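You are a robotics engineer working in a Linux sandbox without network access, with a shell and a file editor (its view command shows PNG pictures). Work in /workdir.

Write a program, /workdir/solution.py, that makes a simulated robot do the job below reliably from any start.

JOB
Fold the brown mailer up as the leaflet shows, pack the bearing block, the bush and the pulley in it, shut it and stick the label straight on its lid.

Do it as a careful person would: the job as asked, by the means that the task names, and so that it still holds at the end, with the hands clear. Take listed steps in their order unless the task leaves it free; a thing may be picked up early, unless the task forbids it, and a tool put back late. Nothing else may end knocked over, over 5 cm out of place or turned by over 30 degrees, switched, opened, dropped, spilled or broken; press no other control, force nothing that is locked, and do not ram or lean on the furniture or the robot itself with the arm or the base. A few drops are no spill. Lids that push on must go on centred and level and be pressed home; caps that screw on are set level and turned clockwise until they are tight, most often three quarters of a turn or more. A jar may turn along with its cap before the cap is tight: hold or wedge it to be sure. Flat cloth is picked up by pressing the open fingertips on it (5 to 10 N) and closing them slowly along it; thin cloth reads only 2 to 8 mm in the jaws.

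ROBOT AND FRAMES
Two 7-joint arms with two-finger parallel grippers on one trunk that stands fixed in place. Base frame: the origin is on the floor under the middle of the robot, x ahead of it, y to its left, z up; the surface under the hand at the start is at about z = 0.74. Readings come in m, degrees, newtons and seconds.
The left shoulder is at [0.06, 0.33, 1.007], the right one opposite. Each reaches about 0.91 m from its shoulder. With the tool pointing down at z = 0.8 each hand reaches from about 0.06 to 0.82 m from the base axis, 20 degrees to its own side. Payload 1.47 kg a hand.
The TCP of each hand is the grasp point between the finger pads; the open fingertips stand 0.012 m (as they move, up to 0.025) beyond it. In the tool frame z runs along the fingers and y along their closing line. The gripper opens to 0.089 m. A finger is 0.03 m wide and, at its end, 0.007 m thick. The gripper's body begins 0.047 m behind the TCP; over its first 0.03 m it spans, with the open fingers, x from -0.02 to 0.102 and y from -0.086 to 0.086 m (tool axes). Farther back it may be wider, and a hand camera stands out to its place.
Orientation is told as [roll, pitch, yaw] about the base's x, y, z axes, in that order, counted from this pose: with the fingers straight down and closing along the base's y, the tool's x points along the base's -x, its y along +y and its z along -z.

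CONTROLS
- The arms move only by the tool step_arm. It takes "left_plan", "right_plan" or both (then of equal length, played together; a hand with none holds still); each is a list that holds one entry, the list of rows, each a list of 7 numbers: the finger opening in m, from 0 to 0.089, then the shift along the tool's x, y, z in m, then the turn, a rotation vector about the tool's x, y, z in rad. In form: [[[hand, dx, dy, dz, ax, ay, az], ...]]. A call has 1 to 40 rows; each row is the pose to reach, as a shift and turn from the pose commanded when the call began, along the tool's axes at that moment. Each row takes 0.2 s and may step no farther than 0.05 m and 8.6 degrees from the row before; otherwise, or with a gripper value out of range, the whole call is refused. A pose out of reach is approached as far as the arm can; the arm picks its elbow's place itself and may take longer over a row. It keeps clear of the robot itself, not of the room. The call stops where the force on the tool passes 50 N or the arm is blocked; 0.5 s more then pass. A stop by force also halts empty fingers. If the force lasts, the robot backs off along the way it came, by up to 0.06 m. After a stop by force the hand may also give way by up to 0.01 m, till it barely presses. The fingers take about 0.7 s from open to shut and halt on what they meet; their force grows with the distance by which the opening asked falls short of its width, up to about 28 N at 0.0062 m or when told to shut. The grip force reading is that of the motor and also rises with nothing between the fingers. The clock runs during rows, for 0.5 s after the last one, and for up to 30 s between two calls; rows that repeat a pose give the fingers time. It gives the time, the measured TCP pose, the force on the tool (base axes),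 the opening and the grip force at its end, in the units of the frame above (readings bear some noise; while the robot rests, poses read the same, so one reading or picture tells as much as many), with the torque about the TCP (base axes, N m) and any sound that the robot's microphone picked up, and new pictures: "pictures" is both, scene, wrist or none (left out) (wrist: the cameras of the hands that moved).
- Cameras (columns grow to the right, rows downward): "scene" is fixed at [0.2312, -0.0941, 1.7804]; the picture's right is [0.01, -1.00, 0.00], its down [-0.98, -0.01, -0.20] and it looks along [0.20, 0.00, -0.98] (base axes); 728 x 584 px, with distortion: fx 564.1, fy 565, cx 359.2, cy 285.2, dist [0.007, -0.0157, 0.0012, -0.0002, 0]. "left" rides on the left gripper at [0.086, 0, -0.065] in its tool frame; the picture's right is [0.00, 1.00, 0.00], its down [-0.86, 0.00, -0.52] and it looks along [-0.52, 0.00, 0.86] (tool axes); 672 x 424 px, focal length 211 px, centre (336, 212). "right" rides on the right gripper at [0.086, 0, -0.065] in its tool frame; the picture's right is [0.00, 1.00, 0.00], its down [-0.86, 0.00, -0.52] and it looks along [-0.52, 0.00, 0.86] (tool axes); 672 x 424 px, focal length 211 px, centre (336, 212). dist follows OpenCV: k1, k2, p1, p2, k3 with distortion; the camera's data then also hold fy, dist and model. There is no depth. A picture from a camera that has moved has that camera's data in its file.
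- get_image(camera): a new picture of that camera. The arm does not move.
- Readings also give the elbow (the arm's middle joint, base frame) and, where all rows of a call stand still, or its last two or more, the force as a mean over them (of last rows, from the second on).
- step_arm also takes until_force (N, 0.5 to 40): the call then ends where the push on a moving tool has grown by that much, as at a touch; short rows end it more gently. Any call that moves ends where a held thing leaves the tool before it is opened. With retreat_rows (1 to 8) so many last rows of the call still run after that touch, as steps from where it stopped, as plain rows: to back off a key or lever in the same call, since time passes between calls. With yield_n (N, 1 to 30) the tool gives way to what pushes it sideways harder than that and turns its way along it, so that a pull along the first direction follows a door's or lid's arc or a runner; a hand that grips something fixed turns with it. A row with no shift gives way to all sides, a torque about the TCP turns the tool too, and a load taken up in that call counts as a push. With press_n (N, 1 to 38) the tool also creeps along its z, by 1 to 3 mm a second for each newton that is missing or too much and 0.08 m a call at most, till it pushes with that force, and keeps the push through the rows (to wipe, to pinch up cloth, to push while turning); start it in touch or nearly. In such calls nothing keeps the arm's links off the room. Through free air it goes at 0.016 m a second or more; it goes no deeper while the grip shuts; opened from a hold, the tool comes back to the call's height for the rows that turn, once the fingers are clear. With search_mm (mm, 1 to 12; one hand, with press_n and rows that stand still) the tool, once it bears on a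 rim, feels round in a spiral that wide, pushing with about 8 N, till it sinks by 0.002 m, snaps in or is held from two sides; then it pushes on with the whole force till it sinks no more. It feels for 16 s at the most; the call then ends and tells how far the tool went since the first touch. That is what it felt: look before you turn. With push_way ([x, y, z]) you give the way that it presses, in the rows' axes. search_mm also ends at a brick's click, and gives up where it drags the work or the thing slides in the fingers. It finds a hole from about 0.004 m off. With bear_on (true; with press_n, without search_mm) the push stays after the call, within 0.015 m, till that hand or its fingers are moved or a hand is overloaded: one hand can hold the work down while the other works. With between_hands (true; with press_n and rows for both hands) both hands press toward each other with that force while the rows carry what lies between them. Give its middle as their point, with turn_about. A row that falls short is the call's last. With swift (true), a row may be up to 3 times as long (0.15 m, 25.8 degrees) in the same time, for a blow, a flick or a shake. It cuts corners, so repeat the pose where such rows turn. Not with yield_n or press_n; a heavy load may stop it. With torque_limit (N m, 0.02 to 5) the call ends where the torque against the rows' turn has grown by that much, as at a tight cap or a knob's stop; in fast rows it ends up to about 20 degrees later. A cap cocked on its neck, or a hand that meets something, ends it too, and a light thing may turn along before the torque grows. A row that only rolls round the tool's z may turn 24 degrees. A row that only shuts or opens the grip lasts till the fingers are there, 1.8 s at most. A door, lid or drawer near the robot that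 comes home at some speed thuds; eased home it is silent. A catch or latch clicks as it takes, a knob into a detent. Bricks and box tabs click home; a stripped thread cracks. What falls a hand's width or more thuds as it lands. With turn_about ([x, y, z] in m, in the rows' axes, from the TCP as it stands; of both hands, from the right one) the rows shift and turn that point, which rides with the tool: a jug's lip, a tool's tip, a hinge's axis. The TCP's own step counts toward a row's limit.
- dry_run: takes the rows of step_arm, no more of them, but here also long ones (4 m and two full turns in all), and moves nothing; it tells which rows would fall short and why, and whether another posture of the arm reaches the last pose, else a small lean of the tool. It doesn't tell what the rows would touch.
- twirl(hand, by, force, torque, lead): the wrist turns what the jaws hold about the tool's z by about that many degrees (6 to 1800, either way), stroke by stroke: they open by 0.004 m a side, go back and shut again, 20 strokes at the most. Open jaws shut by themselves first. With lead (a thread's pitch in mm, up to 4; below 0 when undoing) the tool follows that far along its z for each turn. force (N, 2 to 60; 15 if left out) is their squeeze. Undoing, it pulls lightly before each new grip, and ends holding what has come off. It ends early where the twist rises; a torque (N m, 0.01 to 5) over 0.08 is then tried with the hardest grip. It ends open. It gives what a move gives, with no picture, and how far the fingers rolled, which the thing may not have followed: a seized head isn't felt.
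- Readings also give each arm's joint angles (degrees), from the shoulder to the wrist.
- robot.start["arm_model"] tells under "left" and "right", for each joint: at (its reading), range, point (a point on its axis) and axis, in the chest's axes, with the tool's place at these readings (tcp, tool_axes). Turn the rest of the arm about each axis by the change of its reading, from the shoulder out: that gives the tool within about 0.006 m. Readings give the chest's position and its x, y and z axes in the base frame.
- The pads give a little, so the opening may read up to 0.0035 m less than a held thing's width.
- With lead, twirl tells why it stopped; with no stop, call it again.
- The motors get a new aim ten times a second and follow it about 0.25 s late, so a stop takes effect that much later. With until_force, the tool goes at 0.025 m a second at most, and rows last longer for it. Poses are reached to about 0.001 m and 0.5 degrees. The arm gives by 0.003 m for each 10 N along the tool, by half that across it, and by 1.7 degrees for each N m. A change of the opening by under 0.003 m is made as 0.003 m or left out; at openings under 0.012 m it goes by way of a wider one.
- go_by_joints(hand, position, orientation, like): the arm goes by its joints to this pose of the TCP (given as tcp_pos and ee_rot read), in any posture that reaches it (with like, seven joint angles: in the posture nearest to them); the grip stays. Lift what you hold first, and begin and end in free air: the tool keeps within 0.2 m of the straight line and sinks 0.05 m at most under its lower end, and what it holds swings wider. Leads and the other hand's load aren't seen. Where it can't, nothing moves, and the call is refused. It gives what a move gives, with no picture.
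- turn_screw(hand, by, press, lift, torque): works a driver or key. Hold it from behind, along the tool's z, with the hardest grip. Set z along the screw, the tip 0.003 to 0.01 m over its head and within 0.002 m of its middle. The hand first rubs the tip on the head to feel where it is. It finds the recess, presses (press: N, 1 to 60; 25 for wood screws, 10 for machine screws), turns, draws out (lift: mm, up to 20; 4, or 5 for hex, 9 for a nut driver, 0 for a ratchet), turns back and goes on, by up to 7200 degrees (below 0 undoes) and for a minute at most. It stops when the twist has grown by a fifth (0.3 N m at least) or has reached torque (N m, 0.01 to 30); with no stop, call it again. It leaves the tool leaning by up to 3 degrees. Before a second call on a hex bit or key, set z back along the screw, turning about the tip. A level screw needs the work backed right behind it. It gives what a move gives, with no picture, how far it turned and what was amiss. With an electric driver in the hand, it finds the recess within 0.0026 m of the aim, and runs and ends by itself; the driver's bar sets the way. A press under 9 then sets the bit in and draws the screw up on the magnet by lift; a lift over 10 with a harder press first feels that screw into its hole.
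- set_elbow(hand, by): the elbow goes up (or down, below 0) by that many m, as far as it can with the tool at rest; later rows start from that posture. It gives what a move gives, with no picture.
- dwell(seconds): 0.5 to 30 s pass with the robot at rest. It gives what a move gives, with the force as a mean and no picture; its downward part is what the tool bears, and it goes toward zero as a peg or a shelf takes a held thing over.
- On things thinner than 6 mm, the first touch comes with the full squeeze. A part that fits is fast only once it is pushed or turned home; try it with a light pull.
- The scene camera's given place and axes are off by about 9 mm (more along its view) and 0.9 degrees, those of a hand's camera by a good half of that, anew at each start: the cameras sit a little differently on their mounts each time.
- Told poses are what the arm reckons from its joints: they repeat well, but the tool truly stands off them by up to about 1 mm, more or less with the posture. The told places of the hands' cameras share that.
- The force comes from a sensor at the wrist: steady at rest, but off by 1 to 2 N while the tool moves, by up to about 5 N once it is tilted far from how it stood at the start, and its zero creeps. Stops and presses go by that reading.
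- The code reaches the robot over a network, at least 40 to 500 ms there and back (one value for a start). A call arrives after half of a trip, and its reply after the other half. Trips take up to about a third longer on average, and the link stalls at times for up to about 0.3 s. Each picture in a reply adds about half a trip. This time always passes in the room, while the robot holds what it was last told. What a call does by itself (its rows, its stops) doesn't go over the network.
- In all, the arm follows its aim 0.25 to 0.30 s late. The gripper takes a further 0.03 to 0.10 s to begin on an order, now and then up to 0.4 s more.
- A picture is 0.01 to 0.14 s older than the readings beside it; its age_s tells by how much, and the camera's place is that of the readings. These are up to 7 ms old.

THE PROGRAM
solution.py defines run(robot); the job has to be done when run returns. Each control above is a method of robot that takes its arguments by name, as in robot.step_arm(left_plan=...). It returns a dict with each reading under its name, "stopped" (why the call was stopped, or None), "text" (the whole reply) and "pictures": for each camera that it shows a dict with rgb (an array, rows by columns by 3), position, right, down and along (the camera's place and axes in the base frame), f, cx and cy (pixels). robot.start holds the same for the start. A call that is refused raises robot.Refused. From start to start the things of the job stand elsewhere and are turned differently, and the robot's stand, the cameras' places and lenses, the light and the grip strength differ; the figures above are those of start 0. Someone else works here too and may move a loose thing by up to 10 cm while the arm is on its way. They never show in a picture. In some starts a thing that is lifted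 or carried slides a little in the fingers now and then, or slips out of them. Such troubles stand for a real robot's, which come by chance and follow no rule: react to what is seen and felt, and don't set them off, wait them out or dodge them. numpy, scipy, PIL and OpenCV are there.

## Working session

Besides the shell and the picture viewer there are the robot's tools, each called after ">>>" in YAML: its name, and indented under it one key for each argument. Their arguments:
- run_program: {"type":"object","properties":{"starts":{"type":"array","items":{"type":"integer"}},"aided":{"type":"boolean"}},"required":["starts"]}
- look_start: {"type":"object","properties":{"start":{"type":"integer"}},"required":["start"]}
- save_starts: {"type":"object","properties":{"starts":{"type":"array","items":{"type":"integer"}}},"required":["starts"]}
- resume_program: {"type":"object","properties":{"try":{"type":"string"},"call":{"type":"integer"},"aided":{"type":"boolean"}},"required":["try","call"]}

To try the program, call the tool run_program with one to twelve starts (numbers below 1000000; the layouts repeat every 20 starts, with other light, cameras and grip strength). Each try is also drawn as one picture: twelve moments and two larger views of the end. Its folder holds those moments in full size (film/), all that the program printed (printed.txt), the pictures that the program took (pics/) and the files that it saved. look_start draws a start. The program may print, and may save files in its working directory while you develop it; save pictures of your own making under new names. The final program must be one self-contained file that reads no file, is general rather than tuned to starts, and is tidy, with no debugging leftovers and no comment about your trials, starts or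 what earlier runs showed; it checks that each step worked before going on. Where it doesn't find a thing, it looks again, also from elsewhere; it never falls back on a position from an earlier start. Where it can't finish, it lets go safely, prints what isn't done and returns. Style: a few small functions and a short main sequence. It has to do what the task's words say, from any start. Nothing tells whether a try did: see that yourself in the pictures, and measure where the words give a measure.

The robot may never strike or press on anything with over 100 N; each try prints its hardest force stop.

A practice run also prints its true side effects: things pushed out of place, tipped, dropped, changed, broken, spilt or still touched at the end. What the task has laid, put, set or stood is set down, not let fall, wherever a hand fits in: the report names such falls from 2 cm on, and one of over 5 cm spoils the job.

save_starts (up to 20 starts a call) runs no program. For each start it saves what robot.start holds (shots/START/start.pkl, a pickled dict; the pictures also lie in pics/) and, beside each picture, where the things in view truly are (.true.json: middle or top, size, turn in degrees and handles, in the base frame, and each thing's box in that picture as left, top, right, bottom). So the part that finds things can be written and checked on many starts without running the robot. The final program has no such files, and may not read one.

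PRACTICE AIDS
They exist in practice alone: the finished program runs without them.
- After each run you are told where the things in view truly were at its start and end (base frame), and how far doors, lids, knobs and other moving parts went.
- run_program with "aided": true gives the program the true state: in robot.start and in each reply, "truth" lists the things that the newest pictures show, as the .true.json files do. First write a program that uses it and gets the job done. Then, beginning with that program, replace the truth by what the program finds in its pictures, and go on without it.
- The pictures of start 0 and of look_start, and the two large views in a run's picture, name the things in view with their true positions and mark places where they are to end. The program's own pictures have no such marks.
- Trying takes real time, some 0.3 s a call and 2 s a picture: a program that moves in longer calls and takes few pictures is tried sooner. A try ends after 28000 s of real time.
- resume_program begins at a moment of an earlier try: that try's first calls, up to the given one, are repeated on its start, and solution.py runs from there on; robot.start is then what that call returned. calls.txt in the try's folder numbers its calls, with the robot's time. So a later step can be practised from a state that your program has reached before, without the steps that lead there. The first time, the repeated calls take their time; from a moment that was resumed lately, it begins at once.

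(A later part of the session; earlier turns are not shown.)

```bash
cd /workdir && cat src/f_pack.py src/g_lid.py src/h_label.py src/i_main.py; cat dev/hook.py; cat mk2.sh mk3.sh; cat t6.py | head -30
```

```text
# ---------------------------------------------------------------- handling the parts

PARTS = {  # colour, width in the jaws, where along it they grip, their place in the mailer and their lean there
    'bearing block': ('blue', 38, -9, (50, -6), (-9, -5)),
    'bush': ('brass', 31, 0, (0, 23), (0, -18)),
    'pulley': ('red', 49, 0, (-45, -9), (9, -3)),
}
GRIP_HEIGHT = 4.5


def grip_frame(parts, name):
    """The frame to grip a part in: across the block, and for a round part clear of its neighbours."""
    part = parts[name]
    if name == 'bearing block':
        return part

    def room(frame):
        return min(75, *[np.linalg.norm(frame.point(x, 0)[:2] - other.origin)
                         for x in (-45, 45) for other in parts.values() if other is not part])

    return max((Frame(*part.origin, yaw) for yaw in (90, 60, 120, 30, 150, 0)), key=room)


def pick(hand, parts, name):
    """Find a part where it now lies, grip it and lift it clear of the others."""
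    _, width, along, _, lean = PARTS[name]

    def stance(z, opening=width + 30):
        return grip_frame(parts, name).stance(hand, 0, along, z, AHEAD, (0, lean[1]), opening)

    for _ in range(7):
        hand.go(hand.shifted(z=max(0, TABLE + 120 - hand.stance[2])), stance(120, 89), rest=2)
        expected = parts[name]
        parts[name] = find_part(look(hand), name) or scout(hand, name, lambda views: find_part(views, name))
        if np.linalg.norm(parts[name].origin - expected.origin) > 20:
            continue
        hand.go(stance(60), stance(26), rest=1)
        if hand.go(stance(GRIP_HEIGHT), step=6, until_force=5):
            continue
        hand.go(hand.shifted(opening=width - 9))
        if hand.holds():
            hand.go(hand.shifted(z=30), step=15, rest=1)
        if hand.holds():
            return
        hand.go(hand.shifted(opening=width + 30))
    raise Trouble(f'could not pick up the {name}')


def set_down(hand, stance):
    """Lower what the hand holds until it touches, and let go; stance(z, opening) is the way down."""
    hand.go(stance(GRIP_HEIGHT + 14, hand.stance[6]), step=20, rest=1)
    if not hand.holds():
        raise Trouble('it slipped out')
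    hand.go(stance(GRIP_HEIGHT - 2, hand.stance[6]), step=4, until_force=3)
    hand.go(hand.shifted(opening=hand.opening() + 7))
    hand.go(stance(60, hand.stance[6]), stance(100, hand.stance[6]))


def set_on_table(hand, name, spot, height):
    """Carry a part at this height to a spot on the table and set it down."""
    _, _, along, _, lean = PARTS[name]

    def stance(z, opening):
        return spot.stance(hand, 0, along, z, AHEAD, (0, lean[1]), opening)

    hand.go(hand.shifted(z=max(0, TABLE + height - hand.stance[2])), stance(height, hand.stance[6]), step=30)
    set_down(hand, stance)


def set_aside(hand, parts, name, spot):
    for _ in range(4):
        pick(hand, parts, name)
        try:
            set_on_table(hand, name, spot, 30)
            parts[name] = spot
            return
        except Trouble as trouble:
            print(f'set the {name} aside: {trouble}')
            if hand.holds():
                return set_on_table(hand, name, grip_frame(parts, name), 30)
            parts[name] = Frame(*(parts[name].origin + spot.origin) / 2, 90)
    raise Trouble(f'could not set the {name} aside')


def packed(rig, box, parts, name):
    """Look into the mailer for a part."""
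    rig.left.go(box.stance(rig.left, 60, -30, 170, OUTWARD, opening=89), rest=2)
    part = find_part(look(*rig.hands), name, 14)
    parts[name] = part or parts[name]
    return part is not None and (np.abs(box.local(part.origin)) < (85, 50)).all()


def pack_part(rig, box, parts, name):
    hand = rig.left
    _, width, _, (x, y), lean = PARTS[name]

    def stance(z, opening):
        return box.stance(hand, x + lean[0] * z / 114, y - max(z - 75, 0), z + 3, AHEAD, lean, opening)

    def work():
        hand.go(hover(hand, box, AHEAD, 140))
        pick(hand, parts, name)
        try:
            hand.go(*[box.stance(hand, 175, y - 25, z, AHEAD, (0, lean[1]), width - 9) for z in (35, 85)], step=30)
            for _ in range(3):
                hand.go(stance(80, width - 9), step=30, rest=1)
                if not moved(box, rig.right):
                    break
            set_down(hand, stance)
        finally:
            if hand.holds():
                set_on_table(hand, name, grip_frame(parts, name), 85)

    insist(rig, box, f'pack the {name}', work, [], lambda: packed(rig, box, parts, name), tries=7)


def pack(rig, box, parts):
    for name in PARTS:
        pack_part(rig, box, parts, name)
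    for name in PARTS:
        if not packed(rig, box, parts, name):
            pack_part(rig, box, parts, name)


# ---------------------------------------------------------------- shutting the lid

def hold_top(hand, box):
    """Hold the mailer down by the top of a side wall, clear of the lid and its wings."""
    def stance(z, force=0):
        return hand.pushing(box.padded(hand, 96.5, z, 24, 40, -1), force)

    hand.go(box.stance(hand, 200, 0, 150, AHEAD, (20, 0), 24), box.stance(hand, 150, 0, 110, AHEAD, (40, 0), 24), stance(76), rest=1)
    hand.go(stance(66), stance(65.5, 20), step=5, rest=2)
    confirm(box, hand.rig.other(hand))


def bend_tuck(hand, box):
    """Take the tuck between the fingers from the side and turn it forward about its crease."""
    def stance(angle, x=62, opening=5):
        cos, sin = heading(angle)
        return box.centred(hand, x, 52 - 33 * sin, 169 + 33 * cos, INWARD + angle, (90, 0), opening)

    hand.go(hover(hand, box, INWARD, 220), stance(0, 150, 36), stance(0, 62, 36), stance(0), rest=2)
    hand.go(*[stance(angle) for angle in np.linspace(0, 120, 16)[1:]], rest=2)
    hand.go(*[stance(angle) for angle in np.linspace(120, 63, 5)[1:]], stance(63, 62, 24), stance(63, 170, 24))


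def bend_wing(hand, box):
    """Push the wing round from behind and pinch it flat against the lid."""
    def stance(angle, out=0.0, behind=0.0):
        cos, sin = heading(angle)
        pad = 52.5 - 40 * sin + 1.5 * cos + np.interp(angle, (0, 40, 80, 100, 150, 180), (13, 8, 7, 0, 0, 2))
        opening = np.interp(angle, (100, 150, 180), (56, 27, 0))
        return box.centred(hand, 93 + 40 * cos + 1.5 * sin + out, pad + opening / 2 + behind, 108 + out / 2, INWARD, (60, 0), opening)

    hand.go(hover(hand, box, INWARD, 200), stance(0, 60, 12), stance(0, 0, 12), rest=1)
    hand.go(*[stance(angle) for angle in np.linspace(0, 180, 21)], step=12, rest=2)
    hand.go(*[stance(angle) for angle in (150, 130, 110, 90, 75)], stance(75, 70), step=25)


def on_lid(lid, along, under):
    """Where (y, z) a point of the lid is, counted from its crease, when it is shut by this angle."""
    cos, sin = heading(lid)
    return vec(54 - along * sin - under * cos, 64.5 + along * cos - under * sin)


def close_lid(hand, box):
    """Bring the lid down with one finger, pinch the tuck in behind the front wall with the other and press it home."""
    def behind(lid, lean, opening, up=0.0):
        y, z = on_lid(lid, 76.5, -1.5 - up) + opening / 2 * heading(lean) * (-1, 1)
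        return box.centred(hand, 0, y, z, OUTWARD, (0, lean), opening)

    def pinch(lid, tuck):
        cos, sin = heading(tuck)
        gap = on_lid(lid, 104.5 + 30 * cos + 1.5 * sin, 30 * sin - 1.5 * cos) - on_lid(lid, 76.5, -1.5)
        return behind(lid, np.degrees(np.arctan2(gap[1], -gap[0])), np.linalg.norm(gap))

    start = behind(np.clip(box[LID] - 5, 0, 45), 20, 89, 8)
    hand.go(hover(hand, box, OUTWARD, 245), start + vec(0, 0, 90, 0, 0, 0, 0), start, rest=1)
    for ways in ([behind(lid, 20, 89) for lid in np.linspace(np.clip(box[LID] - 5, 0, 45), 50, 6)],
                 [behind(50, 20, 60)] + [pinch(50, tuck) for tuck in (60, 75, 90, 102, 112, 124)],
                 [pinch(56, 124), pinch(62, 122), pinch(67, 114)],
                 [behind(68, 10, 50), behind(75, 20, 45, 1), behind(82, 20, 45, 2)],
                 [behind(90, 20, 45, 2), behind(93, 20, 45, 2)]):
        hand.go(*ways, step=10, rest=2)
    hand.go(behind(90, 20, 45, 60), step=20)


def shut(rig, box):
    def bend(hand, flap, work, angle, least):
        def step():
            hold_top(rig.other(hand), box)
            box.bent([flap], angle)
            work(hand, box)

        insist(rig, box, f'bend the {flap[0]}', step, [flap], lambda: box[flap] >= least)

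    def close():
        hold_top(rig.right, box)
        close_lid(rig.left, box)
        box.bent([LID, TUCK], 90)

    bend(rig.right, TUCK, bend_tuck, 60, 40)
    for hand in (rig.right, rig.left):
        bend(hand, ('wing', hand.side), bend_wing, 93, 78)
    insist(rig, box, 'shut the lid', close, [LID, TUCK], lambda: box[LID] > 85 and box[TUCK] > 80)
    box.locked(list(box.loose))


# ---------------------------------------------------------------- the label

LID_TOP = 65.5
LABEL_PLACE = 18.5  # along the mailer
PINCH = (25.0, 27.5)  # where the fingertips take the label: toward the hand's side, and toward its foot
LABEL_LEAN = 55.0


def label_hand(rig, label):
    """The hand whose wrist is most at ease at its end of the label."""
    def strain(hand):
        return abs(np.linalg.norm(label.point(-hand.side * 246, 28, 247) - np.r_[hand.shoulder, 1007]) - 480)

    return min(rig.hands, key=strain)


def take_label(rig, label, edge):
    """Pinch the label by the corner that stands out over the feeder, and peel it off. Gives the hand that has it."""
    def stance(x, z, opening=0, y=PINCH[1]):
        return label.centred(hand, x, y, z, AHEAD, (LABEL_LEAN, 0), opening)

    rig.right.go(label.stance(rig.right, 0, 10, 190, AHEAD, opening=89), rest=2)
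    label.pose = (find_label(look(rig.right), edge) or scout(rig.right, 'label', lambda views: find_label(views, edge))).pose
    hand = label_hand(rig, label)
    if hand is rig.left:
        rig.right.go(Frame(430, label.origin[1], 90).stance(rig.right, 240, 0, 220, OUTWARD, opening=89))
    hand.go(stance(70, 190, 30), stance(70, 115, 30), rest=2)
    if not Label(*label.pose).fits(look(hand)):
        raise Trouble('the label is not where it was seen')
    hand.go(stance(70, 82, 30), (stance(PINCH[0], 75, 30), 12), rest=2)
    hand.go(stance(PINCH[0], 75, 12), stance(PINCH[0], 82, 6), step=3, rest=1)
    hand.go(stance(PINCH[0], 82))
    hand.go((stance(PINCH[0], 90), 3), (stance(PINCH[0], 110, 0, 35), 5), (stance(PINCH[0], 170, 0, 35), 15))
    return hand


def over_lid(hand, aim, angle, out=0.0, up=0.0, opening=0):
    """The stance that holds the label at an angle, with its far edge on the lid."""
    x, z = vec(-45, LID_TOP) + 68 * heading(angle)
    return aim.centred(hand, x + out, PINCH[1], z + up, AHEAD, (LABEL_LEAN, 0), opening)


def aim_label(hand, box):
    """Carry the label over the lid and see how it sits in the fingers. Gives the frame to lay it by."""
    other = hand.rig.other(hand)
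    for _ in range(3):
        aim = Frame(*box.point(LABEL_PLACE, 0)[:2], box.yaw)
        hand.go(over_lid(hand, aim, 55, up=50), step=20)
        other.go(box.stance(other, 115 + hand.side * LABEL_PLACE, 10, 185, AHEAD, opening=89))
        hand.go(over_lid(hand, aim, 55, up=12), step=10, rest=2)
        if not moved(box, other):
            break
    x, z = vec(-45, LID_TOP + 12) + 68 * heading(55) - PINCH[0] * heading(90 - LABEL_LEAN)
    expected = aim.point(-hand.side * x, 0)[:2]
    held = Label(*expected, aim.yaw, z, hand.side * (LABEL_LEAN - 90))
    if not held.fits(look(other), (2, 8)):
        raise Trouble('the label is not in the fingers')
    along, across = aim.local(expected) - aim.local(held.origin)
    along -= np.clip(along, -5, 5)  # so much may be the label's droop
    return Frame(*box.point(LABEL_PLACE + along, across)[:2], box.yaw + aim.yaw - held.yaw)


def lay_label(hand, box):
    """Land the label's far edge on the lid, pin it with the other hand and lay the rest down."""
    other, aim = hand.rig.other(hand), aim_label(hand, box)

    def pin(z):
        return box.stance(other, 33 + hand.side * LABEL_PLACE, 0, z, AHEAD, (10, 0))

    hand.go((over_lid(hand, aim, 55), 10), *[over_lid(hand, aim, angle) for angle in (40, 28, 18)], step=4, rest=1)
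    other.go(pin(130), pin(LID_TOP + 12), rest=1)
    other.go(pin(LID_TOP - 6), step=3, until_force=6)
    other.go(other.shifted(z=-2), step=2)
    hand.go(over_lid(hand, aim, 8), step=4, rest=1)
    hand.go(over_lid(hand, aim, 9, opening=10), rest=1)
    hand.go(over_lid(hand, aim, 9, 40, 8, 10), step=4)
    hand.go(box.stance(hand, 150, 0, 140, AHEAD, (LABEL_LEAN, 0), 10))


def laid_label(rig, box):
    """The label as it lies on the lid, or None."""
    views = look(*rig.hands)
    white = PLAN[(plan_of(views, LID_TOP, lambda view: view.bare) > 0.5) & (np.abs(box.local(PLAN)) < (82, 46)).all(-1)]
    if len(white) < 400:
        return None
    middle, _, angle = cv2.minAreaRect(white.astype('f4'))
    label = Label(*middle, box.yaw + wrap(angle - box.yaw, 90), LID_TOP, 0)
    return label if label.fits(views) else None


def press_label(hand, box):
    """Press the label on all over."""
    def stance(x, y, z):
        return label.stance(hand, x, y, z, AHEAD)

    label = laid_label(hand.rig, box)
    if not label:
        raise Trouble('the label is not seen on the lid')
    hand.go(stance(33, -16, 130), stance(33, -16, LID_TOP + 20), rest=1)
    confirm(box, hand.rig.other(hand))
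    for x in (33, 16, 0, -16, -33):
        for y in (-16, 16):
            hand.go(stance(x, y, LID_TOP + 12), rest=1)
            if not hand.go(stance(x, y, LID_TOP - 8), step=3, until_force=6):
                raise Trouble('the lid is not under the fingers')
            hand.go(stance(x, y, LID_TOP + 12))


def stick_label(rig, box, label, edge):
    insist(rig, box, 'lay the label on the lid', lambda: lay_label(take_label(rig, label, edge), box), [], lambda: laid_label(rig, box), tries=4)
    insist(rig, box, 'press the label on', lambda: press_label(rig.left, box))
    label = laid_label(rig, box)
    if not label or abs(wrap(label.yaw - box.yaw)) > 5 or np.linalg.norm(box.local(label.origin) - (LABEL_PLACE, 0)) > 12:
        raise Trouble('the label does not lie straight in its place')


# ---------------------------------------------------------------- the job

def let_go(rig):
    """Take both hands off whatever they touch and lift them clear."""
    for hand in rig.hands:
        with suppress(Trouble):
            hand.back_off()
            hand.go(hand.shifted(z=max(0, TABLE + 200 - hand.stance[2])))


def run(robot):
    rig = Rig(robot)
    undone = ['fold the mailer', 'pack the parts', 'shut the lid', 'stick the label on']
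    try:
        box, parts, label, edge = prepare(rig)
        fold(rig, box)
        undone.pop(0)
        pack(rig, box, parts)
        undone.pop(0)
        shut(rig, box)
        undone.pop(0)
        stick_label(rig, box, label, edge)
        print('The mailer is folded, packed, shut and labelled.')
    except Trouble as trouble:
        let_go(rig)
        print(f'Gave up: {trouble}. Not done: {", ".join(undone)}.')


# ================================================================ development hooks
import sys, pickle, traceback
np.set_printoptions(precision=1, suppress=True, linewidth=200)
TRUTH, LOG, DEV = {}, open('log.txt', 'w'), {'n': 0, 'box': None, 'help': True}
def log(*a): print(*a, file=LOG, flush=True)
def say(*a): print(*a); log(*a)
def note(o):
    for t in o.get('truth') or []: TRUTH[t['name']] = dict(t, stamp=o.get('time', DEV['rig'].reply['time']), n=DEV['n'])
def true_frame():
    m = TRUTH['brown mailer']; y = [m['yaw']]
    for n, t in TRUTH.items():
        if n.endswith(('front wall', 'back wall', 'outer wall')) and t['n'] == m['n']:
            y.append(m['yaw'] + wrap(np.degrees(np.arctan2(t['axis'][1], t['axis'][0])) - m['yaw'], 90))
    return Frame(*(1000 * vec(*m['centre'][:2])), float(np.mean(y[1:] or y)))
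def true_name(flap):
    return 'brown mailer ' + {0: '', 1: 'left ', -1: 'right '}[flap[1]] + {'ridge': 'wall top', 'tuck': 'tuck flap', 'wing': 'lid wing'}.get(flap[0], flap[0])
def short(flap): return ''.join(w[0] for w in flap[0].split()) + {0: '', 1: 'R', -1: 'L'}[flap[1]]
def true_angles(recent=2):
    return {f: TRUTH[true_name(f)]['now'] for f in FLAPS if true_name(f) in TRUTH and 'now' in TRUTH[true_name(f)] and TRUTH[true_name(f)]['n'] >= DEV['n'] - recent}
def wall_angles():
    out = {}
    for wall, ear, way in ((FRONT, 'front ear', -1), (BACK, 'back ear', 1)):
        for side in (1, -1):
            t = TRUTH.get(true_name((ear, side)))
            if t and t['n'] >= DEV['n'] - 2:
                c = 1000 * vec(*t['centre']); y = way * true_frame().local(c[:2])[1] - 54; z = c[2] - TABLE - 1.5
                out[wall] = np.degrees(np.arctan2(z, y) - np.arctan2(24 * np.sin(np.radians(t['now'])), 31))
    return out
def where():
    names = [f.name for f in traceback.extract_stack()][::-1]
    return '<'.join([n for n in names if n not in ('where', 'go', 'play', 'together', 'call', '<lambda>', '<listcomp>', 'work', 'step', 'locate_', 'moved', 'insist', 'insist_', 'wrapped')][:2])
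class Spy:
    def __init__(self, robot): self.robot, self.start, self.Refused = robot, robot.start, robot.Refused
    def __getattr__(self, name):
        def call(**kw):
            o = getattr(self.robot, name)(**kw); DEV['n'] += 1; note(o)
            if name == 'get_image': DEV.setdefault('pics', []).append(DEV['n'])
            return o
        return call
STATES = {}
def state():
    rig, box = DEV['rig'], DEV['box']; parts, label, edge = DEV['things']
    return dict(k=DEV['k'], n=DEV['n'], pose=box.pose.copy(), loose=set(box.loose), clicks=rig.clicks, hands=[(h.mount.copy(), h.white, h.stance.copy(), h.zero.copy()) for h in rig.hands],
                parts={n: p.pose.copy() for n, p in parts.items()}, label=label.pose.copy(), edge=edge, truth=dict(TRUTH))
def keep():
    if 'things' in DEV: STATES[DEV['n']] = state()
def restore(rig, box):
    box.pose[:] = RESUME['pose']; box.loose = set(RESUME['loose']); DEV['n'] = RESUME['n']; rig.clicks = RESUME['clicks']
    for h, (mount, white, stance, zero) in zip(rig.hands, RESUME['hands']): h.mount, h.white, h.stance, h.zero = mount, white, stance, zero
_play = Rig.play
def play(self, plans, **kw):
    try: return _play(self, plans, **kw)
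    finally:
        o = self.reply; box = DEV['box']; keep()
        extra = [e for e in o['text'].split('chest axes')[1].split('\n')[1:] if e.strip() and not e.startswith(('pictures', 'truth', 'stops so far')) and 'joints allow' not in e and 'as much as was asked' not in e]
        for h in plans:
            m = h.measured(); F = h.force(); s = vec(-h.side, 1); b = box or Frame(0, 0, 0); q = o[h.name + '_joint angles']
            log('%d t=%.0f %s %s tip %s %.1f err %s F %s %.1f op %.1f q3 %.0f q7 %.0f' % (DEV['n'], o['time'], where(), h.name[0], (b.local(m[:2]) * s), m[2] - TABLE, np.r_[turned((m - h.stance)[:2], -b.yaw) * s, (m - h.stance)[2]], turned(F[:2], -b.yaw) * s, F[2], h.opening(), q[2], q[6]), ' | '.join(extra)[:200])
Rig.play = play
def dump(views, tag, **more):
    rig = DEV['rig']
    pickle.dump(dict(views=[dict(hand=v.hand.name, pic=v.raw, stances=v.stances, openings=v.openings) for v in views], truth=dict(TRUTH), n=DEV['n'], tag=tag,
                     mounts=[h.mount.copy() for h in rig.hands], whites=[h.white for h in rig.hands], **more), open('v%03d.pkl' % DEV['n'], 'wb'))
_init = View.__init__
def init(self, hand, picture):
    _init(self, hand, picture)
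    self.raw = dict({k: v for k, v in picture.items() if k != 'rgb'}, png=cv2.imencode('.png', picture['rgb'])[1].tobytes())
    self.stances = [h.stance.copy() for h in hand.rig.hands]; self.openings = [h.opening() for h in hand.rig.hands]
View.__init__ = init
_fit = fit_edges
def fit_edges(thing, views, spread, hands=()):
    DEV['share'] = r = _fit(thing, views, spread, hands)
    if hands:
        dump(views, 'survey', pose=thing.pose.copy()); DEV['box'] = thing
        if TRUTH: t = true_frame(); say('survey err', thing.origin - t.origin, '%.1f' % wrap(thing.yaw - t.yaw), np.round(r, 2).tolist(), *[h.mount for h in hands])
    return r
_locate = Mailer.locate
def locate_(self, views, worked=(), turn=36):
    dump(views, where(), pose=self.pose.copy(), loose=set(self.loose), worked=list(worked))
    seen = _locate(self, views, worked, turn); fail = not seen
    line = '%d t=%.0f LOOK %s %s' % (DEV['n'], DEV['rig'].reply['time'], where(), np.round(DEV['share'], 2).tolist())
    if not TRUTH:
        (log if seen else say)(line, self.pose)
        return seen
    t = true_frame(); A = {**wall_angles(), **true_angles()}; err = np.r_[t.local(self.origin), wrap(self.yaw - t.yaw)]
    bad = fail or TRUTH['brown mailer']['tilt'] < 5 and np.abs(err[:2]).max() > 2.5 or abs(err[2]) > 1.3 or any(abs(self[f] - A[f]) > 10 for f in worked if f in A)
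    (say if bad else log)(line, 'BAD' if bad else '', 'at', t.pose, 'tilt', TRUTH['brown mailer']['tilt'], 'err', err, ' '.join('%s=%.0f/%.0f' % (short(f), self[f], A.get(f, -99)) for f in FLAPS if f in self.loose or abs(A.get(f, self[f]) - self[f]) > 3))
    return seen
Mailer.locate = locate_
_find_part = find_part
def find_part(views, name, z=8.0):
    f = _find_part(views, name, z); dump(views, 'part', name=name, z=z)
    if name in TRUTH:
        t = TRUTH[name]; c = 1000 * vec(*t['centre'])
        log('%d PART %s %s true %s tilt %s' % (DEV['n'], where(), name, c, t['tilt']), 'inbox', DEV['box'].local(c[:2]), 'err', None if f is None else np.r_[f.origin - c[:2], wrap(f.yaw - t['yaw'] - 90, 180)])
    return f
_find_label = find_label
def find_label(views, edge):
    f = _find_label(views, edge); dump(views, 'label', edge=edge)
    if 'label' in TRUTH:
        t = TRUTH['label']; c = 1000 * vec(*t['centre'])
        log('%d LABEL edge %.0f true %s' % (DEV['n'], edge, c), np.round(DEV['share'], 2).tolist(), 'err', None if f is None else np.r_[f.origin - c[:2], wrap(f.yaw - t['yaw'], 180)])
    return f
_fits = Label.fits
def fits(self, views, *a, **k):
    before = self.pose.copy(); r = _fits(self, views, *a, **k); dump(views, 'fits', pose=before)
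    line = '%d FITS %s %s from %s by %s' % (DEV['n'], where(), np.round(DEV['share'], 2).tolist(), before, np.r_[Frame(*before).local(self.origin), (self.pose - before)[2:]])
    if 'label' in TRUTH:
        t = TRUTH['label']; c = 1000 * vec(*t['centre'])
        line += ' err %s' % np.r_[-self.local(c[:2]), wrap(self.yaw - t['yaw'], 180), self.pose[3] + TABLE - c[2]]
    (log if r else say)(line)
    return r
Label.fits = fits
_insist = insist
RESUME = None
DEV['k'] = 0
def insist(rig, box, what, *rest, **kw):
    DEV['k'] += 1
    if RESUME and DEV['k'] < RESUME['k']: return
    if RESUME and DEV['k'] == RESUME['k']: restore(rig, box)
    DEV.setdefault('steps', []).append('%s@%d' % (what.split()[-2][:3] + what.split()[-1][:4], DEV['n']))
    log('=====', what, DEV['n'])
    keep()
    return _insist(rig, box, what, *rest, **kw)
_prepare = prepare
def prepare(rig):
    if RESUME:
        DEV['k'] = 1; DEV['box'] = Mailer(0, 0, 0)
        r = DEV['box'], {n: Frame(*p) for n, p in RESUME['parts'].items()}, Label(*RESUME['label'][:3], 75.5, 0), RESUME['edge']
        if rig.reply.get('truth') is not None or AIDED: TRUTH.update(RESUME['truth'])
    else: r = _prepare(rig)
    DEV['things'] = r[1:]
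    return r
_Rig = Rig.__init__
def rig_init(self, robot):
    DEV['rig'] = self; _Rig(self, robot); note(robot.start)
Rig.__init__ = rig_init
def peek(tag, cams=('scene', 'left', 'right')):
    for c in cams: DEV['rig'].robot.get_image(camera=c)
    A = {**wall_angles(), **true_angles(len(cams) - 1)}
    say('   %d %s' % (DEV['n'], tag), ' '.join('%s=%.1f' % (short(f), a) for f, a in A.items() if abs(a) > 6), 'box', true_frame().pose, 'clicks', DEV['rig'].clicks)
_run = run
def report():
    pickle.dump(STATES, open('states.pkl', 'wb'))
    say('steps', ' '.join(DEV.get('steps', [])), 'end@%d' % DEV['n'])
    if TRUTH and 'label' in TRUTH:
        b = true_frame(); t = TRUTH['label']
        say('label', b.local(1000 * vec(*t['centre'][:2])), 'yaw %.0f' % wrap(t['yaw'] - b.yaw, 180), t['foot_top_z'])
def run(robot):
    try:
        if 'experiment' in globals():
            rig = Rig(Spy(robot)); box, parts, label, edge = prepare(rig); restore(rig, box); DEV['k'] = RESUME['k']
            experiment(rig, box, parts, label, edge)
        else: _run(Spy(robot))
    except Exception: say(''.join(traceback.format_exc().splitlines(True)[-5:]))
    report()
def tab(side):
    A = true_angles(); a, b, c = [A.get(f, np.nan) for f in side_flaps(side)]
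    p = vec(98.3, 1.5) + 63.1 * heading(a) + 6.9 * heading(a + b) + 64.1 * heading(a + b + c)
    return 'angles %.1f %.1f %.1f tab x %.2f z %.2f' % (a, b, c, *p)
#!/bin/bash
cd /workdir; cat src/*.py dev/hook.py "$@" > solution.py; python3 -m py_compile solution.py && echo ok; date +%T
#!/bin/bash
# usage: mk3.sh NNN_startS CALL [extra files]
cd /workdir; r=runs/$1; n=$2; shift; shift
python3 - $r $n > /tmp/res.py <<'P'
import base64,sys,pickle,os
r,n=sys.argv[1],int(sys.argv[2])
f='%s/s%03d.pkl'%(r,n)
if os.path.exists(f): b=open(f,'rb').read()
else:
    S=pickle.load(open(r+'/states.pkl','rb')); b=pickle.dumps(dict(S[max(k for k in S if k<=n)],n=n))
print('import base64; AIDED = True; RESUME = pickle.loads(base64.b64decode(%r))' % base64.b64encode(b))
P
./mk2.sh /tmp/res.py "$@"
import json,glob,numpy as np
exec(open('/tmp/all.py').read())
for st in range(20):
    T={}
    for f in glob.glob(f'shots/{st}/pics/*.true.json'):
        t=json.load(open(f))
        for x in (t if isinstance(t,list) else t.get('things',t)): T[x['name']]=x
    m=T['brown mailer']; l=T.get('label'); 
    print(st, (1000*np.array(m['centre'][:2])).round(), m['yaw'], 'label', l and (1000*np.array(l['centre'][:2])).round(), l and l['yaw'], [ (1000*np.array(T[n]['centre'][:2])).astype(int).tolist() for n in PARTS if n in T])
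```

```bash
cd /workdir && ls runs | tail -12; for s in 32 34 24; do echo == $s; awk '/===== start the creases/,/===== stand the back/' runs/123_start$s/log.txt | cut -c1-230 | head -70; done
```

```text
122_start22
122_start24
122_start29
122_start31
122_start33
123_start24
123_start28
123_start32
123_start34
123_start35
123_start38
123_start39
== 32
===== start the creases 58
59 t=124 hold<start_creases r tip [-15.1  89.9] 16.9 err [-0.1 -0.1 -0.8] F [-0.3 -0.1] -0.2 op 16.1 q3 3 q7 138 
60 t=125 hold<start_creases r tip [-15.2  89.9] 6.2 err [-0.2 -0.1  0. ] F [0.1 0.2] 1.2 op 16.1 q3 3 q7 138 
61 t=127 bear<hold r tip [-15.5  94.1] 3.7 err [-7.6 -0.3 14.7] F [-1.8  7. ] 25.7 op 17.3 q3 3 q7 138 
62 t=129 bear<hold r tip [-15.5  94.3] 3.5 err [-7.  -3.3 16.5] F [0.4 5.5] 28.9 op 17.7 q3 3 q7 138 
63 t=129 LOOK confirm<hold [0.76]  at [468.   25.   91.1] tilt 0 err [ 0.8  0.5 -0.1] 
64 t=131 pry<start_creases l tip [ 120.  -129.6] 131.0 err [0.  0.4 1. ] F [ 0.2 -0.1] 0.0 op 0.0 q3 16 q7 114 
65 t=133 lever<pry l tip [  31.8 -130.7] 10.5 err [-0.2  0.3  1.2] F [-0.2 -0.3] -0.5 op 0.0 q3 14 q7 125 
66 t=135 lever<pry l tip [  31.3 -123.8] 0.2 err [-0.7  0.2  0.9] F [-0.  -0.3] 0.0 op 0.0 q3 14 q7 125 
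67 t=136 bear<lever l tip [  31.4 -123.2] 0.4 err [ 0.  -5.6  5.4] F [-1.1 -7.4] 1.1 op 0.0 q3 13 q7 126 
68 t=138 bear<lever l tip [  31.5 -123.2] 0.4 err [ 1.1 -6.5  6. ] F [ 0. -8.] 2.6 op 0.0 q3 13 q7 126 
69 t=140 lever<pry l tip [32.6 -2.8] 159.0 err [-0. -3.  6.] F [ 0.6 -3.4] 5.5 op 0.0 q3 18 q7 127 
70 t=141 lever<pry l tip [ 32.  -23.3] 173.7 err [-0.   0.5  1.8] F [0.1 0.5] 0.2 op 0.0 q3 18 q7 126 
71 t=143 pry<start_creases l tip [200.  -22.5] 170.7 err [0.4 1.  0.7] F [0.2 0.5] 0.2 op 88.8 q3 10 q7 103 
72 t=145 back_off<start_creases r tip [ -1.3 103.7] 99.6 err [ 0.3 -0.2 -0.4] F [ 0.  -0.1] 0.2 op 17.7 q3 4 q7 137 
73 t=148 hold<start_creases r tip [-7.6 29.9] 16.5 err [ 0.4 -0.1 -0.6] F [0.  0.1] 0.2 op 9.9 q3 2 q7 128 
74 t=149 hold<start_creases r tip [-7.5 29.8] 5.6 err [ 0.5 -0.2  0. ] F [0.6 0.1] 0.8 op 9.9 q3 2 q7 128 
75 t=151 bear<hold r tip [-7.5 31.1] 4.2 err [-7.2 -1.4 16.1] F [-0.4  7.7] 26.7 op 9.9 q3 2 q7 127 
76 t=151 LOOK confirm<hold [0.67]  at [469.   25.   91.1] tilt 0 err [ 0.1 -0.2 -0. ] bw=23/23
77 t=154 pry<start_creases l tip [ 120.5 -129.6] 131.4 err [0.5 0.4 1.4] F [0.1 0.1] 0.2 op 0.0 q3 14 q7 114 
78 t=157 lever<pry l tip [  32.4 -131. ] 10.9 err [ 0.4 -0.   1.6] F [0.  0.1] 0.2 op 0.0 q3 12 q7 124 
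79 t=159 lever<pry l tip [  31.7 -123.9] 1.1 err [-0.3  0.1  1.8] F [0.1 0. ] 0.0 op 0.0 q3 12 q7 125 
80 t=161 bear<lever l tip [  31.4 -122.6] 0.1 err [  1.  -10.6   8. ] F [ -0.5 -12.6] 3.2 op 0.0 q3 11 q7 126 
81 t=162 bear<lever l tip [  31.5 -122.5] 0.1 err [  2.1 -11.7   7.6] F [  0.8 -14. ] 3.0 op 0.0 q3 11 q7 126 
82 t=163 lever<pry l tip [  33.5 -121.9] 1.8 err [0. 0. 0.] F [ 1.2 -0. ] 1.7 op 0.0 q3 11 q7 126 stopped in row 2 (right hand): the force on the tool passed its limit at 50 N (the readings are from after the stop); the commanded 
83 t=165 back_off<stand_back l tip [  32.3 -118.4] 99.9 err [-1.5  1.  -0.1] F [0.2 0.2] 0.2 op 0.0 q3 12 q7 124 
84 t=167 back_off<stand_back r tip [ 5.1 42. ] 99.5 err [-0.6  0.6 -0.5] F [ 0.5 -0. ] 0.1 op 17.9 q3 1 q7 128 
85 t=170 stand_back<inspect l tip [199.  -23.8] 169.8 err [-0.6  0.1 -0.2] F [-0.1  0. ] 0.2 op 88.8 q3 8 q7 103 
85 t=170 stand_back<inspect r tip [200.1 -15.4] 168.3 err [-0.2  0.6 -1.7] F [0.4 0.2] 0.0 op 88.8 q3 -9 q7 109 
88 t=171 LOOK inspect<stand_walls [0.66, 0.56] BAD at [461.   25.   92.5] tilt 24 err [ 0.7 -5.6 -0.2] fw=4/68 bw=24/1
89 t=175 hold<start_creases r tip [-7.9 29.8] 17.3 err [ 0.1 -0.2  0.2] F [-0.3 -0.3] -0.4 op 9.9 q3 2 q7 127 
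90 t=176 hold<start_creases r tip [-7.9 29.6] 5.9 err [ 0.1 -0.4  0.3] F [-0.   0.1] 0.2 op 9.9 q3 2 q7 127 
91 t=179 bear<hold r tip [-7.8 32.3] 3.8 err [-7.  -0.5 16. ] F [-0.6  8.3] 26.7 op 9.9 q3 3 q7 126 
92 t=179 LOOK confirm<hold [0.66]  at [467.   25.   92.3] tilt 0 err [ 1.   0.8 -0.2] fw=4/0 bw=26/24
93 t=181 pry<start_creases l tip [ 118.9 -129.5] 129.6 err [-1.1  0.5 -0.4] F [ 0.2 -0. ] 0.2 op 0.0 q3 10 q7 114 
94 t=183 lever<pry l tip [  30.7 -130.3] 9.5 err [-1.3  0.7  0.2] F [ 0.2 -0.1] -0.4 op 0.0 q3 9 q7 123 
95 t=185 lever<pry l tip [  30.9 -124.7] 0.2 err [-1.1 -0.7  0.9] F [-0.2 -2.7] 0.4 op 0.0 q3 9 q7 124 
96 t=187 bear<lever l tip [  30.9 -123.8] 0.1 err [ 0.4 -9.6  6.4] F [ -0.4 -13.1] 4.1 op 0.0 q3 8 q7 125 
97 t=188 bear<lever l tip [  30.9 -123.6] 0.2 err [  1.4 -10.    5.3] F [  0.9 -13.3] 3.2 op 0.0 q3 8 q7 125 
98 t=189 bear<lever l tip [  31.2 -123. ] 0.2 err [  1.4 -10.    5. ] F [  0.1 -15. ] 0.9 op 0.0 q3 8 q7 125 
99 t=191 lever<pry l tip [ 32.3 -84.1] 57.1 err [-1.5 -8.6 11.1] F [-0.1 -9.2] 11.9 op 0.0 q3 9 q7 125 
100 t=192 lever<pry l tip [  31.1 -101.7] 67.7 err [-0.9  0.9 -0. ] F [0.1 0.3] 0.3 op 0.0 q3 11 q7 124 
101 t=195 pry<start_creases l tip [198.2 -26.6] 169.7 err [-1.   0.6 -0.3] F [0.1 0.4] 0.0 op 88.8 q3 8 q7 104 
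102 t=197 back_off<stand_back r tip [ 6.3 40.2] 100.4 err [ 0.3 -0.5  0.4] F [0.3 0.3] 0.3 op 17.9 q3 2 q7 127 
103 t=199 stand_back<inspect l tip [198.  -27.2] 169.4 err [-1.2  0.1 -0.6] F [-0.1  0.2] 0.3 op 88.8 q3 8 q7 104 
103 t=199 stand_back<inspect r tip [200.5 -12.7] 170.4 err [-0.1  0.1  0.4] F [0.7 0.2] 0.3 op 88.8 q3 -8 q7 110 
105 t=199 LOOK inspect<stand_walls [0.5, 0.44] BAD at [460.   25.   93.1] tilt 24 err [ 1.4 -5.7  0. ] fw=25/80 bw=28/1
===== stand the back wall 105
== 34
===== start the creases 59
60 t=126 hold<start_creases r tip [-14.7  90.3] 17.9 err [0.3 0.3 0.3] F [ 0.  -0.2] -0.2 op 15.6 q3 -11 q7 134 
61 t=128 hold<start_creases r tip [-15.   89.8] 6.6 err [-0.  -0.2  0.5] F [0.8 0.2] 0.8 op 15.6 q3 -10 q7 133 
62 t=130 bear<hold r tip [-15.2  93.7] 4.2 err [-8.9 -0.6 16.8] F [-2.4  5.7] 26.5 op 17.9 q3 -9 q7 132 
63 t=130 LOOK confirm<hold [0.79]  at [470.   65.   90.6] tilt 0 err [-0.3  0.5 -0.3] 
64 t=133 pry<start_creases l tip [ 120.  -130.5] 130.3 err [ 0.  -0.5  0.3] F [ 0.1 -0.4] 0.2 op 0.0 q3 14 q7 109 
65 t=135 lever<pry l tip [  32.3 -130.3] 9.8 err [0.3 0.7 0.5] F [-0.3 -0.4] -0.6 op 0.0 q3 12 q7 120 
66 t=137 lever<pry l tip [  32.3 -124.2] -0.2 err [ 0.3 -0.2  0.5] F [ 0.5 -0.5] 2.0 op 0.0 q3 12 q7 120 
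67 t=138 bear<lever l tip [  32.3 -123. ] -0.3 err [ 0.7 -4.3  3.2] F [-0.2 -6.5] 2.0 op 0.0 q3 12 q7 121 
68 t=140 bear<lever l tip [  32.3 -122.9] -0.3 err [ 1.  -5.2  3.6] F [ 0.9 -7.2] 3.3 op 0.0 q3 12 q7 121 
69 t=141 bear<lever l tip [  32.3 -122.7] -0.3 err [ 0.5 -5.   2.9] F [-0.5 -7.7] 1.5 op 0.0 q3 12 q7 121 
70 t=144 lever<pry l tip [32.9 -2.1] 158.6 err [-0.7 -1.4  3. ] F [ 0.1 -2.2] 5.3 op 0.0 q3 16 q7 121 
71 t=145 lever<pry l tip [ 31.9 -23.4] 172.4 err [-0.1  0.4  0.5] F [0.3 0.7] 0.4 op 0.0 q3 16 q7 120 
72 t=148 pry<start_creases l tip [200.3 -20.1] 169.8 err [ 0.4  0.8 -0.2] F [0.4 0.7] 0.2 op 88.4 q3 6 q7 98 
73 t=150 back_off<start_creases r tip [ -0.6 102.9] 100.0 err [ 0.5 -0.2 -0. ] F [0.3 0.2] 0.1 op 17.9 q3 -14 q7 139 
74 t=152 hold<start_creases r tip [-7.8 30. ] 17.6 err [0.2 0.  0.5] F [-0.1 -0.2] -0.0 op 9.9 q3 -11 q7 125 
75 t=153 hold<start_creases r tip [-7.8 29.6] 6.4 err [ 0.2 -0.4  0.8] F [0.3 0.1] 0.9 op 9.9 q3 -11 q7 124 
76 t=156 bear<hold r tip [-7.8 32.2] 4.7 err [-8.5  0.1 17.7] F [-1.3  8.3] 27.3 op 10.4 q3 -10 q7 124 
77 t=156 LOOK confirm<hold [0.64]  at [471.   64.   90.6] tilt 0 err [-0.1 -0.6 -0.1] bw=23/25
78 t=159 pry<start_creases l tip [ 120.7 -129.8] 130.4 err [0.7 0.2 0.4] F [0.6 0.3] 0.7 op 0.0 q3 11 q7 108 
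79 t=161 lever<pry l tip [  31.8 -130.2] 10.1 err [-0.2  0.8  0.8] F [0.1 0. ] 0.1 op 0.0 q3 10 q7 119 
80 t=163 lever<pry l tip [  32.4 -123.4] -0.1 err [0.4 0.6 0.6] F [0.8 0.2] 1.7 op 0.0 q3 10 q7 120 
81 t=165 bear<lever l tip [  32.5 -122.4] -0.1 err [ 1.3 -9.3  6.7] F [  0.8 -12.1] 4.3 op 0.0 q3 10 q7 120 
82 t=167 bear<lever l tip [  32.5 -121.8] 0.0 err [ 1.2 -9.8  6. ] F [ -0.4 -14.7] 2.0 op 0.0 q3 9 q7 120 
83 t=168 lever<pry l tip [  32.2 -120.8] 1.1 err [0. 0. 0.] F [0.3 0.6] 0.6 op 0.0 q3 9 q7 120 stopped in row 2 (right hand): the force on the tool passed its limit at 50 N (the readings are from after the stop); the commanded pos
84 t=170 back_off<stand_back l tip [  33.9 -118.9] 99.5 err [ 1.2 -0.9 -0.5] F [0.2 0.6] 0.4 op 0.0 q3 10 q7 118 
85 t=172 back_off<stand_back r tip [ 5.5 43.3] 97.7 err [ 0.3  1.1 -2.3] F [0.2 0.1] -0.1 op 18.5 q3 -15 q7 129 
86 t=175 stand_back<inspect l tip [200.2 -22.8] 169.9 err [ 0.3 -1.1 -0.1] F [0.1 0.6] 0.1 op 88.9 q3 5 q7 99 
86 t=175 stand_back<inspect r tip [199.6 -17.9] 167.3 err [-0.5  0.3 -2.7] F [0.1 0.4] 0.4 op 88.9 q3 -23 q7 112 
89 t=176 LOOK inspect<stand_walls [0.72, 0.69]  at [466.   64.   91.7] tilt 0 err [ 0.2 -0.6 -0.1] bw=25/27
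90 t=181 hold<start_creases r tip [-8.2 30.3] 16.8 err [-0.2  0.3 -0.3] F [-0.  -0.2] -0.4 op 9.9 q3 3 q7 133 
91 t=182 hold<start_creases r tip [-8. 30.] 6.2 err [0.  0.  0.6] F [0.3 0.8] 1.5 op 9.9 q3 3 q7 133 
92 t=185 bear<hold r tip [-8.3 32.3] 5.2 err [-8.5 -0.3 17.8] F [-1.5  7.4] 26.5 op 9.6 q3 5 q7 133 
93 t=185 LOOK confirm<hold [0.68]  at [466.   64.   91.7] tilt 0 err [-0.  -0.7 -0.1] bw=24/26
94 t=188 pry<start_creases l tip [ 120.7 -132. ] 129.7 err [ 0.7 -2.  -0.3] F [-0.3 -0.4] -0.1 op 0.0 q3 7 q7 108 
95 t=190 lever<pry l tip [  32.6 -131. ] 9.1 err [ 0.6  0.  -0.2] F [ 0.  -0.5] -0.1 op 0.0 q3 7 q7 118 
96 t=192 lever<pry l tip [  32.9 -124.1] -0.1 err [ 0.9 -0.1  0.6] F [ 0.6 -0.7] 1.9 op 0.0 q3 7 q7 119 
97 t=194 bear<lever l tip [  32.7 -122.6] -0.1 err [ 1.7 -8.9  6. ] F [  0.2 -10.2] 5.2 op 0.0 q3 7 q7 120 
98 t=196 bear<lever l tip [  33.2 -121.4] -0.2 err [ 3.  -9.9  5.1] F [  0.  -14.7] 2.3 op 0.0 q3 7 q7 120 
99 t=197 lever<pry l tip [  36.  -119.7] 1.9 err [0. 0. 0.] F [0.5 0.1] 1.1 op 0.0 q3 7 q7 119 stopped in row 2 (right hand): the force on the tool passed its limit at 50 N (the readings are from after the stop); the commanded pos
100 t=199 back_off<stand_back l tip [  35.  -117.7] 99.4 err [-1.3  0.4 -0.6] F [0.2 0.5] -0.3 op 0.0 q3 7 q7 118 
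101 t=201 back_off<stand_back r tip [ 6.8 42.2] 98.4 err [ 0.9  1.3 -1.6] F [0.2 0.2] 0.3 op 18.5 q3 5 q7 132 
102 t=203 stand_back<inspect l tip [197.5 -25.2] 170.2 err [-1.9  0.4  0.2] F [0.1 0.3] 0.3 op 88.9 q3 2 q7 99 
102 t=203 stand_back<inspect r tip [201.2 -14. ] 168.2 err [ 0.7  0.3 -1.8] F [-0.1  0.2] 0.3 op 88.9 q3 -4 q7 114 
106 t=206 LOOK inspect<stand_walls [0.73, 0.67]  at [462.   64.   92.9] tilt 0 err [ 0.1 -0.3 -0.2] bw=25/26
107 t=210 hold<start_creases r tip [-8.2 29.8] 16.8 err [-0.2 -0.2 -0.4] F [ 0.1 -0. ] -0.5 op 9.6 q3 5 q7 133 
108 t=212 hold<start_creases r tip [-8.1 30. ] 6.1 err [-0.1 -0.   0.4] F [-0.  -0.2] 1.7 op 9.6 q3 5 q7 133 
109 t=214 bear<hold r tip [-8.4 31.6] 4.9 err [-8.2 -0.4 16.9] F [-2.1  6.8] 25.7 op 10.9 q3 5 q7 132 
110 t=214 LOOK confirm<hold [0.69]  at [462.   64.   92.9] tilt 0 err [-0.2 -0.  -0.3] bw=24/26
111 t=216 pry<start_creases l tip [ 119.6 -129.6] 129.5 err [-0.4  0.4 -0.5] F [ 0.1 -0.1] 0.1 op 0.0 q3 4 q7 109 
112 t=219 lever<pry l tip [  31.7 -131. ] 9.8 err [-0.3 -0.   0.5] F [ 0.  -0.4] -0.1 op 0.0 q3 5 q7 118 
113 t=221 lever<pry l tip [  32.3 -123.9] -0.1 err [0.3 0.1 0.6] F [ 0.  -0.5] 1.6 op 0.0 q3 6 q7 120 
114 t=223 bear<lever l tip [  32.1 -122. ] -0.2 err [ 1.4 -8.6  6. ] F [  0.  -12.7] 3.6 op 0.0 q3 6 q7 121 
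115 t=224 bear<lever l tip [  32.1 -121.7] -0.2 err [ 1.9 -9.4  5.5] F [  0.6 -14.3] 2.9 op 0.0 q3 6 q7 121 
116 t=226 lever<pry l tip [ 34.  -83.2] 56.3 err [ 0.4 -8.5 10.9] F [ 1.2 -9.6] 12.4 op 0.0 q3 7 q7 122 
117 t=228 lever<pry l tip [  32.3 -101.6] 68.0 err [0.3 1.  0.3] F [0.2 0.4] 0.2 op 0.0 q3 7 q7 120 
118 t=230 pry<start_creases l tip [198.6 -28.5] 170.4 err [-0.3  0.5  0.4] F [0.3 0.5] -0.1 op 88.9 q3 2 q7 99 
119 t=233 back_off<stand_back r tip [ 5.4 41.1] 100.2 err [0.3 0.7 0.2] F [ 0.  -0.3] 0.6 op 17.9 q3 5 q7 132 
120 t=235 stand_back<inspect l tip [198.3 -29.1] 170.2 err [-0.5 -0.   0.2] F [0.1 0.2] 0.1 op 88.9 q3 2 q7 99 
120 t=235 stand_back<inspect r tip [201.  -10.8] 170.1 err [0.3 0.1 0.1] F [-0.3 -0.1] 0.7 op 88.9 q3 -4 q7 115 
122 t=235 LOOK inspect<stand_walls [0.75, 0.69]  at [461.   64.   93.4] tilt 0 err [-0.1 -0.2  0.1] fw=31/31 bw=25/26
===== stand the back wall 122
== 24
===== start the creases 78
79 t=162 hold<start_creases r tip [-14.9  89.7] 17.8 err [ 0.1 -0.3  0.1] F [ 0.  -0.1] -0.2 op 15.5 q3 -9 q7 143 
80 t=163 hold<start_creases r tip [-15.   89.6] 6.2 err [ 0.  -0.4  0. ] F [0.1 0.1] 0.5 op 15.5 q3 -9 q7 143 
81 t=166 bear<hold r tip [-15.   93.6] 3.5 err [-10.8  -0.1  19.4] F [-3.8  4.6] 23.3 op 17.5 q3 -8 q7 142 
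82 t=168 bear<hold r tip [-15.1  93.8] 3.2 err [-9.3 -2.9 21.9] F [-0.4  3.3] 28.0 op 18.5 q3 -9 q7 143 
83 t=168 LOOK confirm<hold [0.77]  at [470.  172.   90.6] tilt 0 err [ 0.1  0.1 -0.1] 
84 t=171 pry<start_creases l tip [ 120.5 -129.4] 130.4 err [0.5 0.6 0.4] F [-0.2 -0.3] 0.0 op 0.0 q3 3 q7 95 
85 t=174 lever<pry l tip [  32.3 -131.2] 10.0 err [ 0.3 -0.2  0.7] F [ 0.1 -0.5] -0.1 op 0.0 q3 4 q7 105 
86 t=176 lever<pry l tip [  32.4 -124.7] 0.4 err [ 0.4 -0.7  1.1] F [ 0.  -0.6] 1.7 op 0.0 q3 4 q7 106 
87 t=177 bear<lever l tip [  31.8 -123.2] 0.4 err [ 0.1 -4.3  4. ] F [ 0.8 -4.3] 4.7 op 0.0 q3 4 q7 106 
88 t=179 bear<lever l tip [  31.8 -122.8] 0.4 err [-0.2 -5.3  3.4] F [-0.7 -7.3] 3.3 op 0.0 q3 4 q7 106 
89 t=180 bear<lever l tip [  32.1 -122.5] 0.4 err [ 0.8 -5.   2.5] F [-0.  -8.7] 1.3 op 0.0 q3 4 q7 106 
90 t=182 lever<pry l tip [33.  -2.3] 159.0 err [ 0.8 -2.1  2. ] F [ 1.7 -2.6] 3.4 op 0.0 q3 6 q7 107 
91 t=184 lever<pry l tip [ 32. -24.] 171.4 err [ 0.  -0.2 -0.5] F [-0.2  0.3] 0.1 op 0.0 q3 5 q7 106 
92 t=186 pry<start_creases l tip [177.9 -21.3] 169.7 err [ 0.2  0.2 -0.3] F [0.1 0.4] -0.2 op 88.8 q3 -4 q7 87 
93 t=188 back_off<start_creases r tip [ -1.3 103. ] 99.8 err [ 0.  -0.5 -0.2] F [ 0.1 -0. ] 0.4 op 18.5 q3 -11 q7 145 
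94 t=191 hold<start_creases r tip [-7.8 30.6] 16.8 err [ 0.2  0.6 -0.3] F [-0.   0.1] -0.1 op 9.2 q3 -9 q7 136 
95 t=192 hold<start_creases r tip [-7.5 29.5] 5.7 err [ 0.5 -0.5  0.1] F [0.  0.1] 0.6 op 9.2 q3 -9 q7 135 
96 t=195 bear<hold r tip [-7.5 31.2] 4.2 err [-11.1   0.3  20.4] F [-4.   5.7] 24.2 op 10.6 q3 -8 q7 134 
97 t=196 bear<hold r tip [-7.5 31.3] 4.0 err [-9.3 -0.3 21.6] F [0.4 7.5] 28.8 op 10.6 q3 -9 q7 135 
98 t=196 LOOK confirm<hold [0.63]  at [471.  172.   90.6] tilt 0 err [-0.1 -1.  -0. ] bw=22/24
99 t=199 pry<start_creases l tip [ 120.5 -130.3] 130.8 err [ 0.5 -0.3  0.8] F [-0.3  0.2] 0.4 op 0.0 q3 -1 q7 94 
100 t=201 lever<pry l tip [  32.4 -130.8] 9.3 err [ 0.4  0.2 -0. ] F [-0.3 -0.2] -0.3 op 0.0 q3 3 q7 105 
101 t=203 lever<pry l tip [  32.1 -124. ] 0.5 err [ 0.1 -0.   1.2] F [ 0.2 -0.6] 1.6 op 0.0 q3 3 q7 105 
102 t=205 bear<lever l tip [  32.  -122.3] 0.4 err [ 0.3 -8.3  6.8] F [ 0.2 -9.9] 5.8 op 0.0 q3 3 q7 106 
103 t=206 bear<lever l tip [  32.2 -121.7] 0.3 err [ 0.9 -9.7  5.7] F [  0.5 -13. ] 2.8 op 0.0 q3 3 q7 106 
104 t=208 bear<lever l tip [  32.2 -121.3] 0.4 err [  0.8 -10.3   5.9] F [  0.5 -14.9] 1.6 op 0.0 q3 3 q7 106 
105 t=210 lever<pry l tip [ 33.7 -80.3] 55.5 err [ 0.6 -7.5  9.2] F [ 1.3 -7.7] 10.8 op 0.0 q3 3 q7 106 
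106 t=211 lever<pry l tip [  32.3 -102.2] 67.2 err [ 0.3  0.4 -0.5] F [-0.1  0.4] 0.2 op 0.0 q3 3 q7 105 
107 t=214 pry<start_creases l tip [178.  -21.5] 170.0 err [0.1 0.2 0. ] F [0.3 0.5] 0.5 op 88.8 q3 -3 q7 88 
108 t=216 back_off<stand_back r tip [ 6.2 43.7] 99.4 err [ 0.5  0.7 -0.6] F [0.3 0. ] 0.5 op 18.5 q3 -11 q7 137 
109 t=218 stand_back<inspect l tip [177.8 -22.2] 169.8 err [-0.1 -0.5 -0.2] F [0.  0.3] 0.3 op 88.8 q3 -3 q7 88 
109 t=218 stand_back<inspect r tip [222.1 -17.7] 170.0 err [-0.   0.2  0. ] F [0.1 0.1] 0.3 op 88.4 q3 -18 q7 120 
111 t=218 LOOK inspect<stand_walls [0.6, 0.71]  at [470.  172.   91.1] tilt 0 err [-0.1 -0.7  0.3] fw=32/34 bw=24/23
===== stand the back wall 111
```

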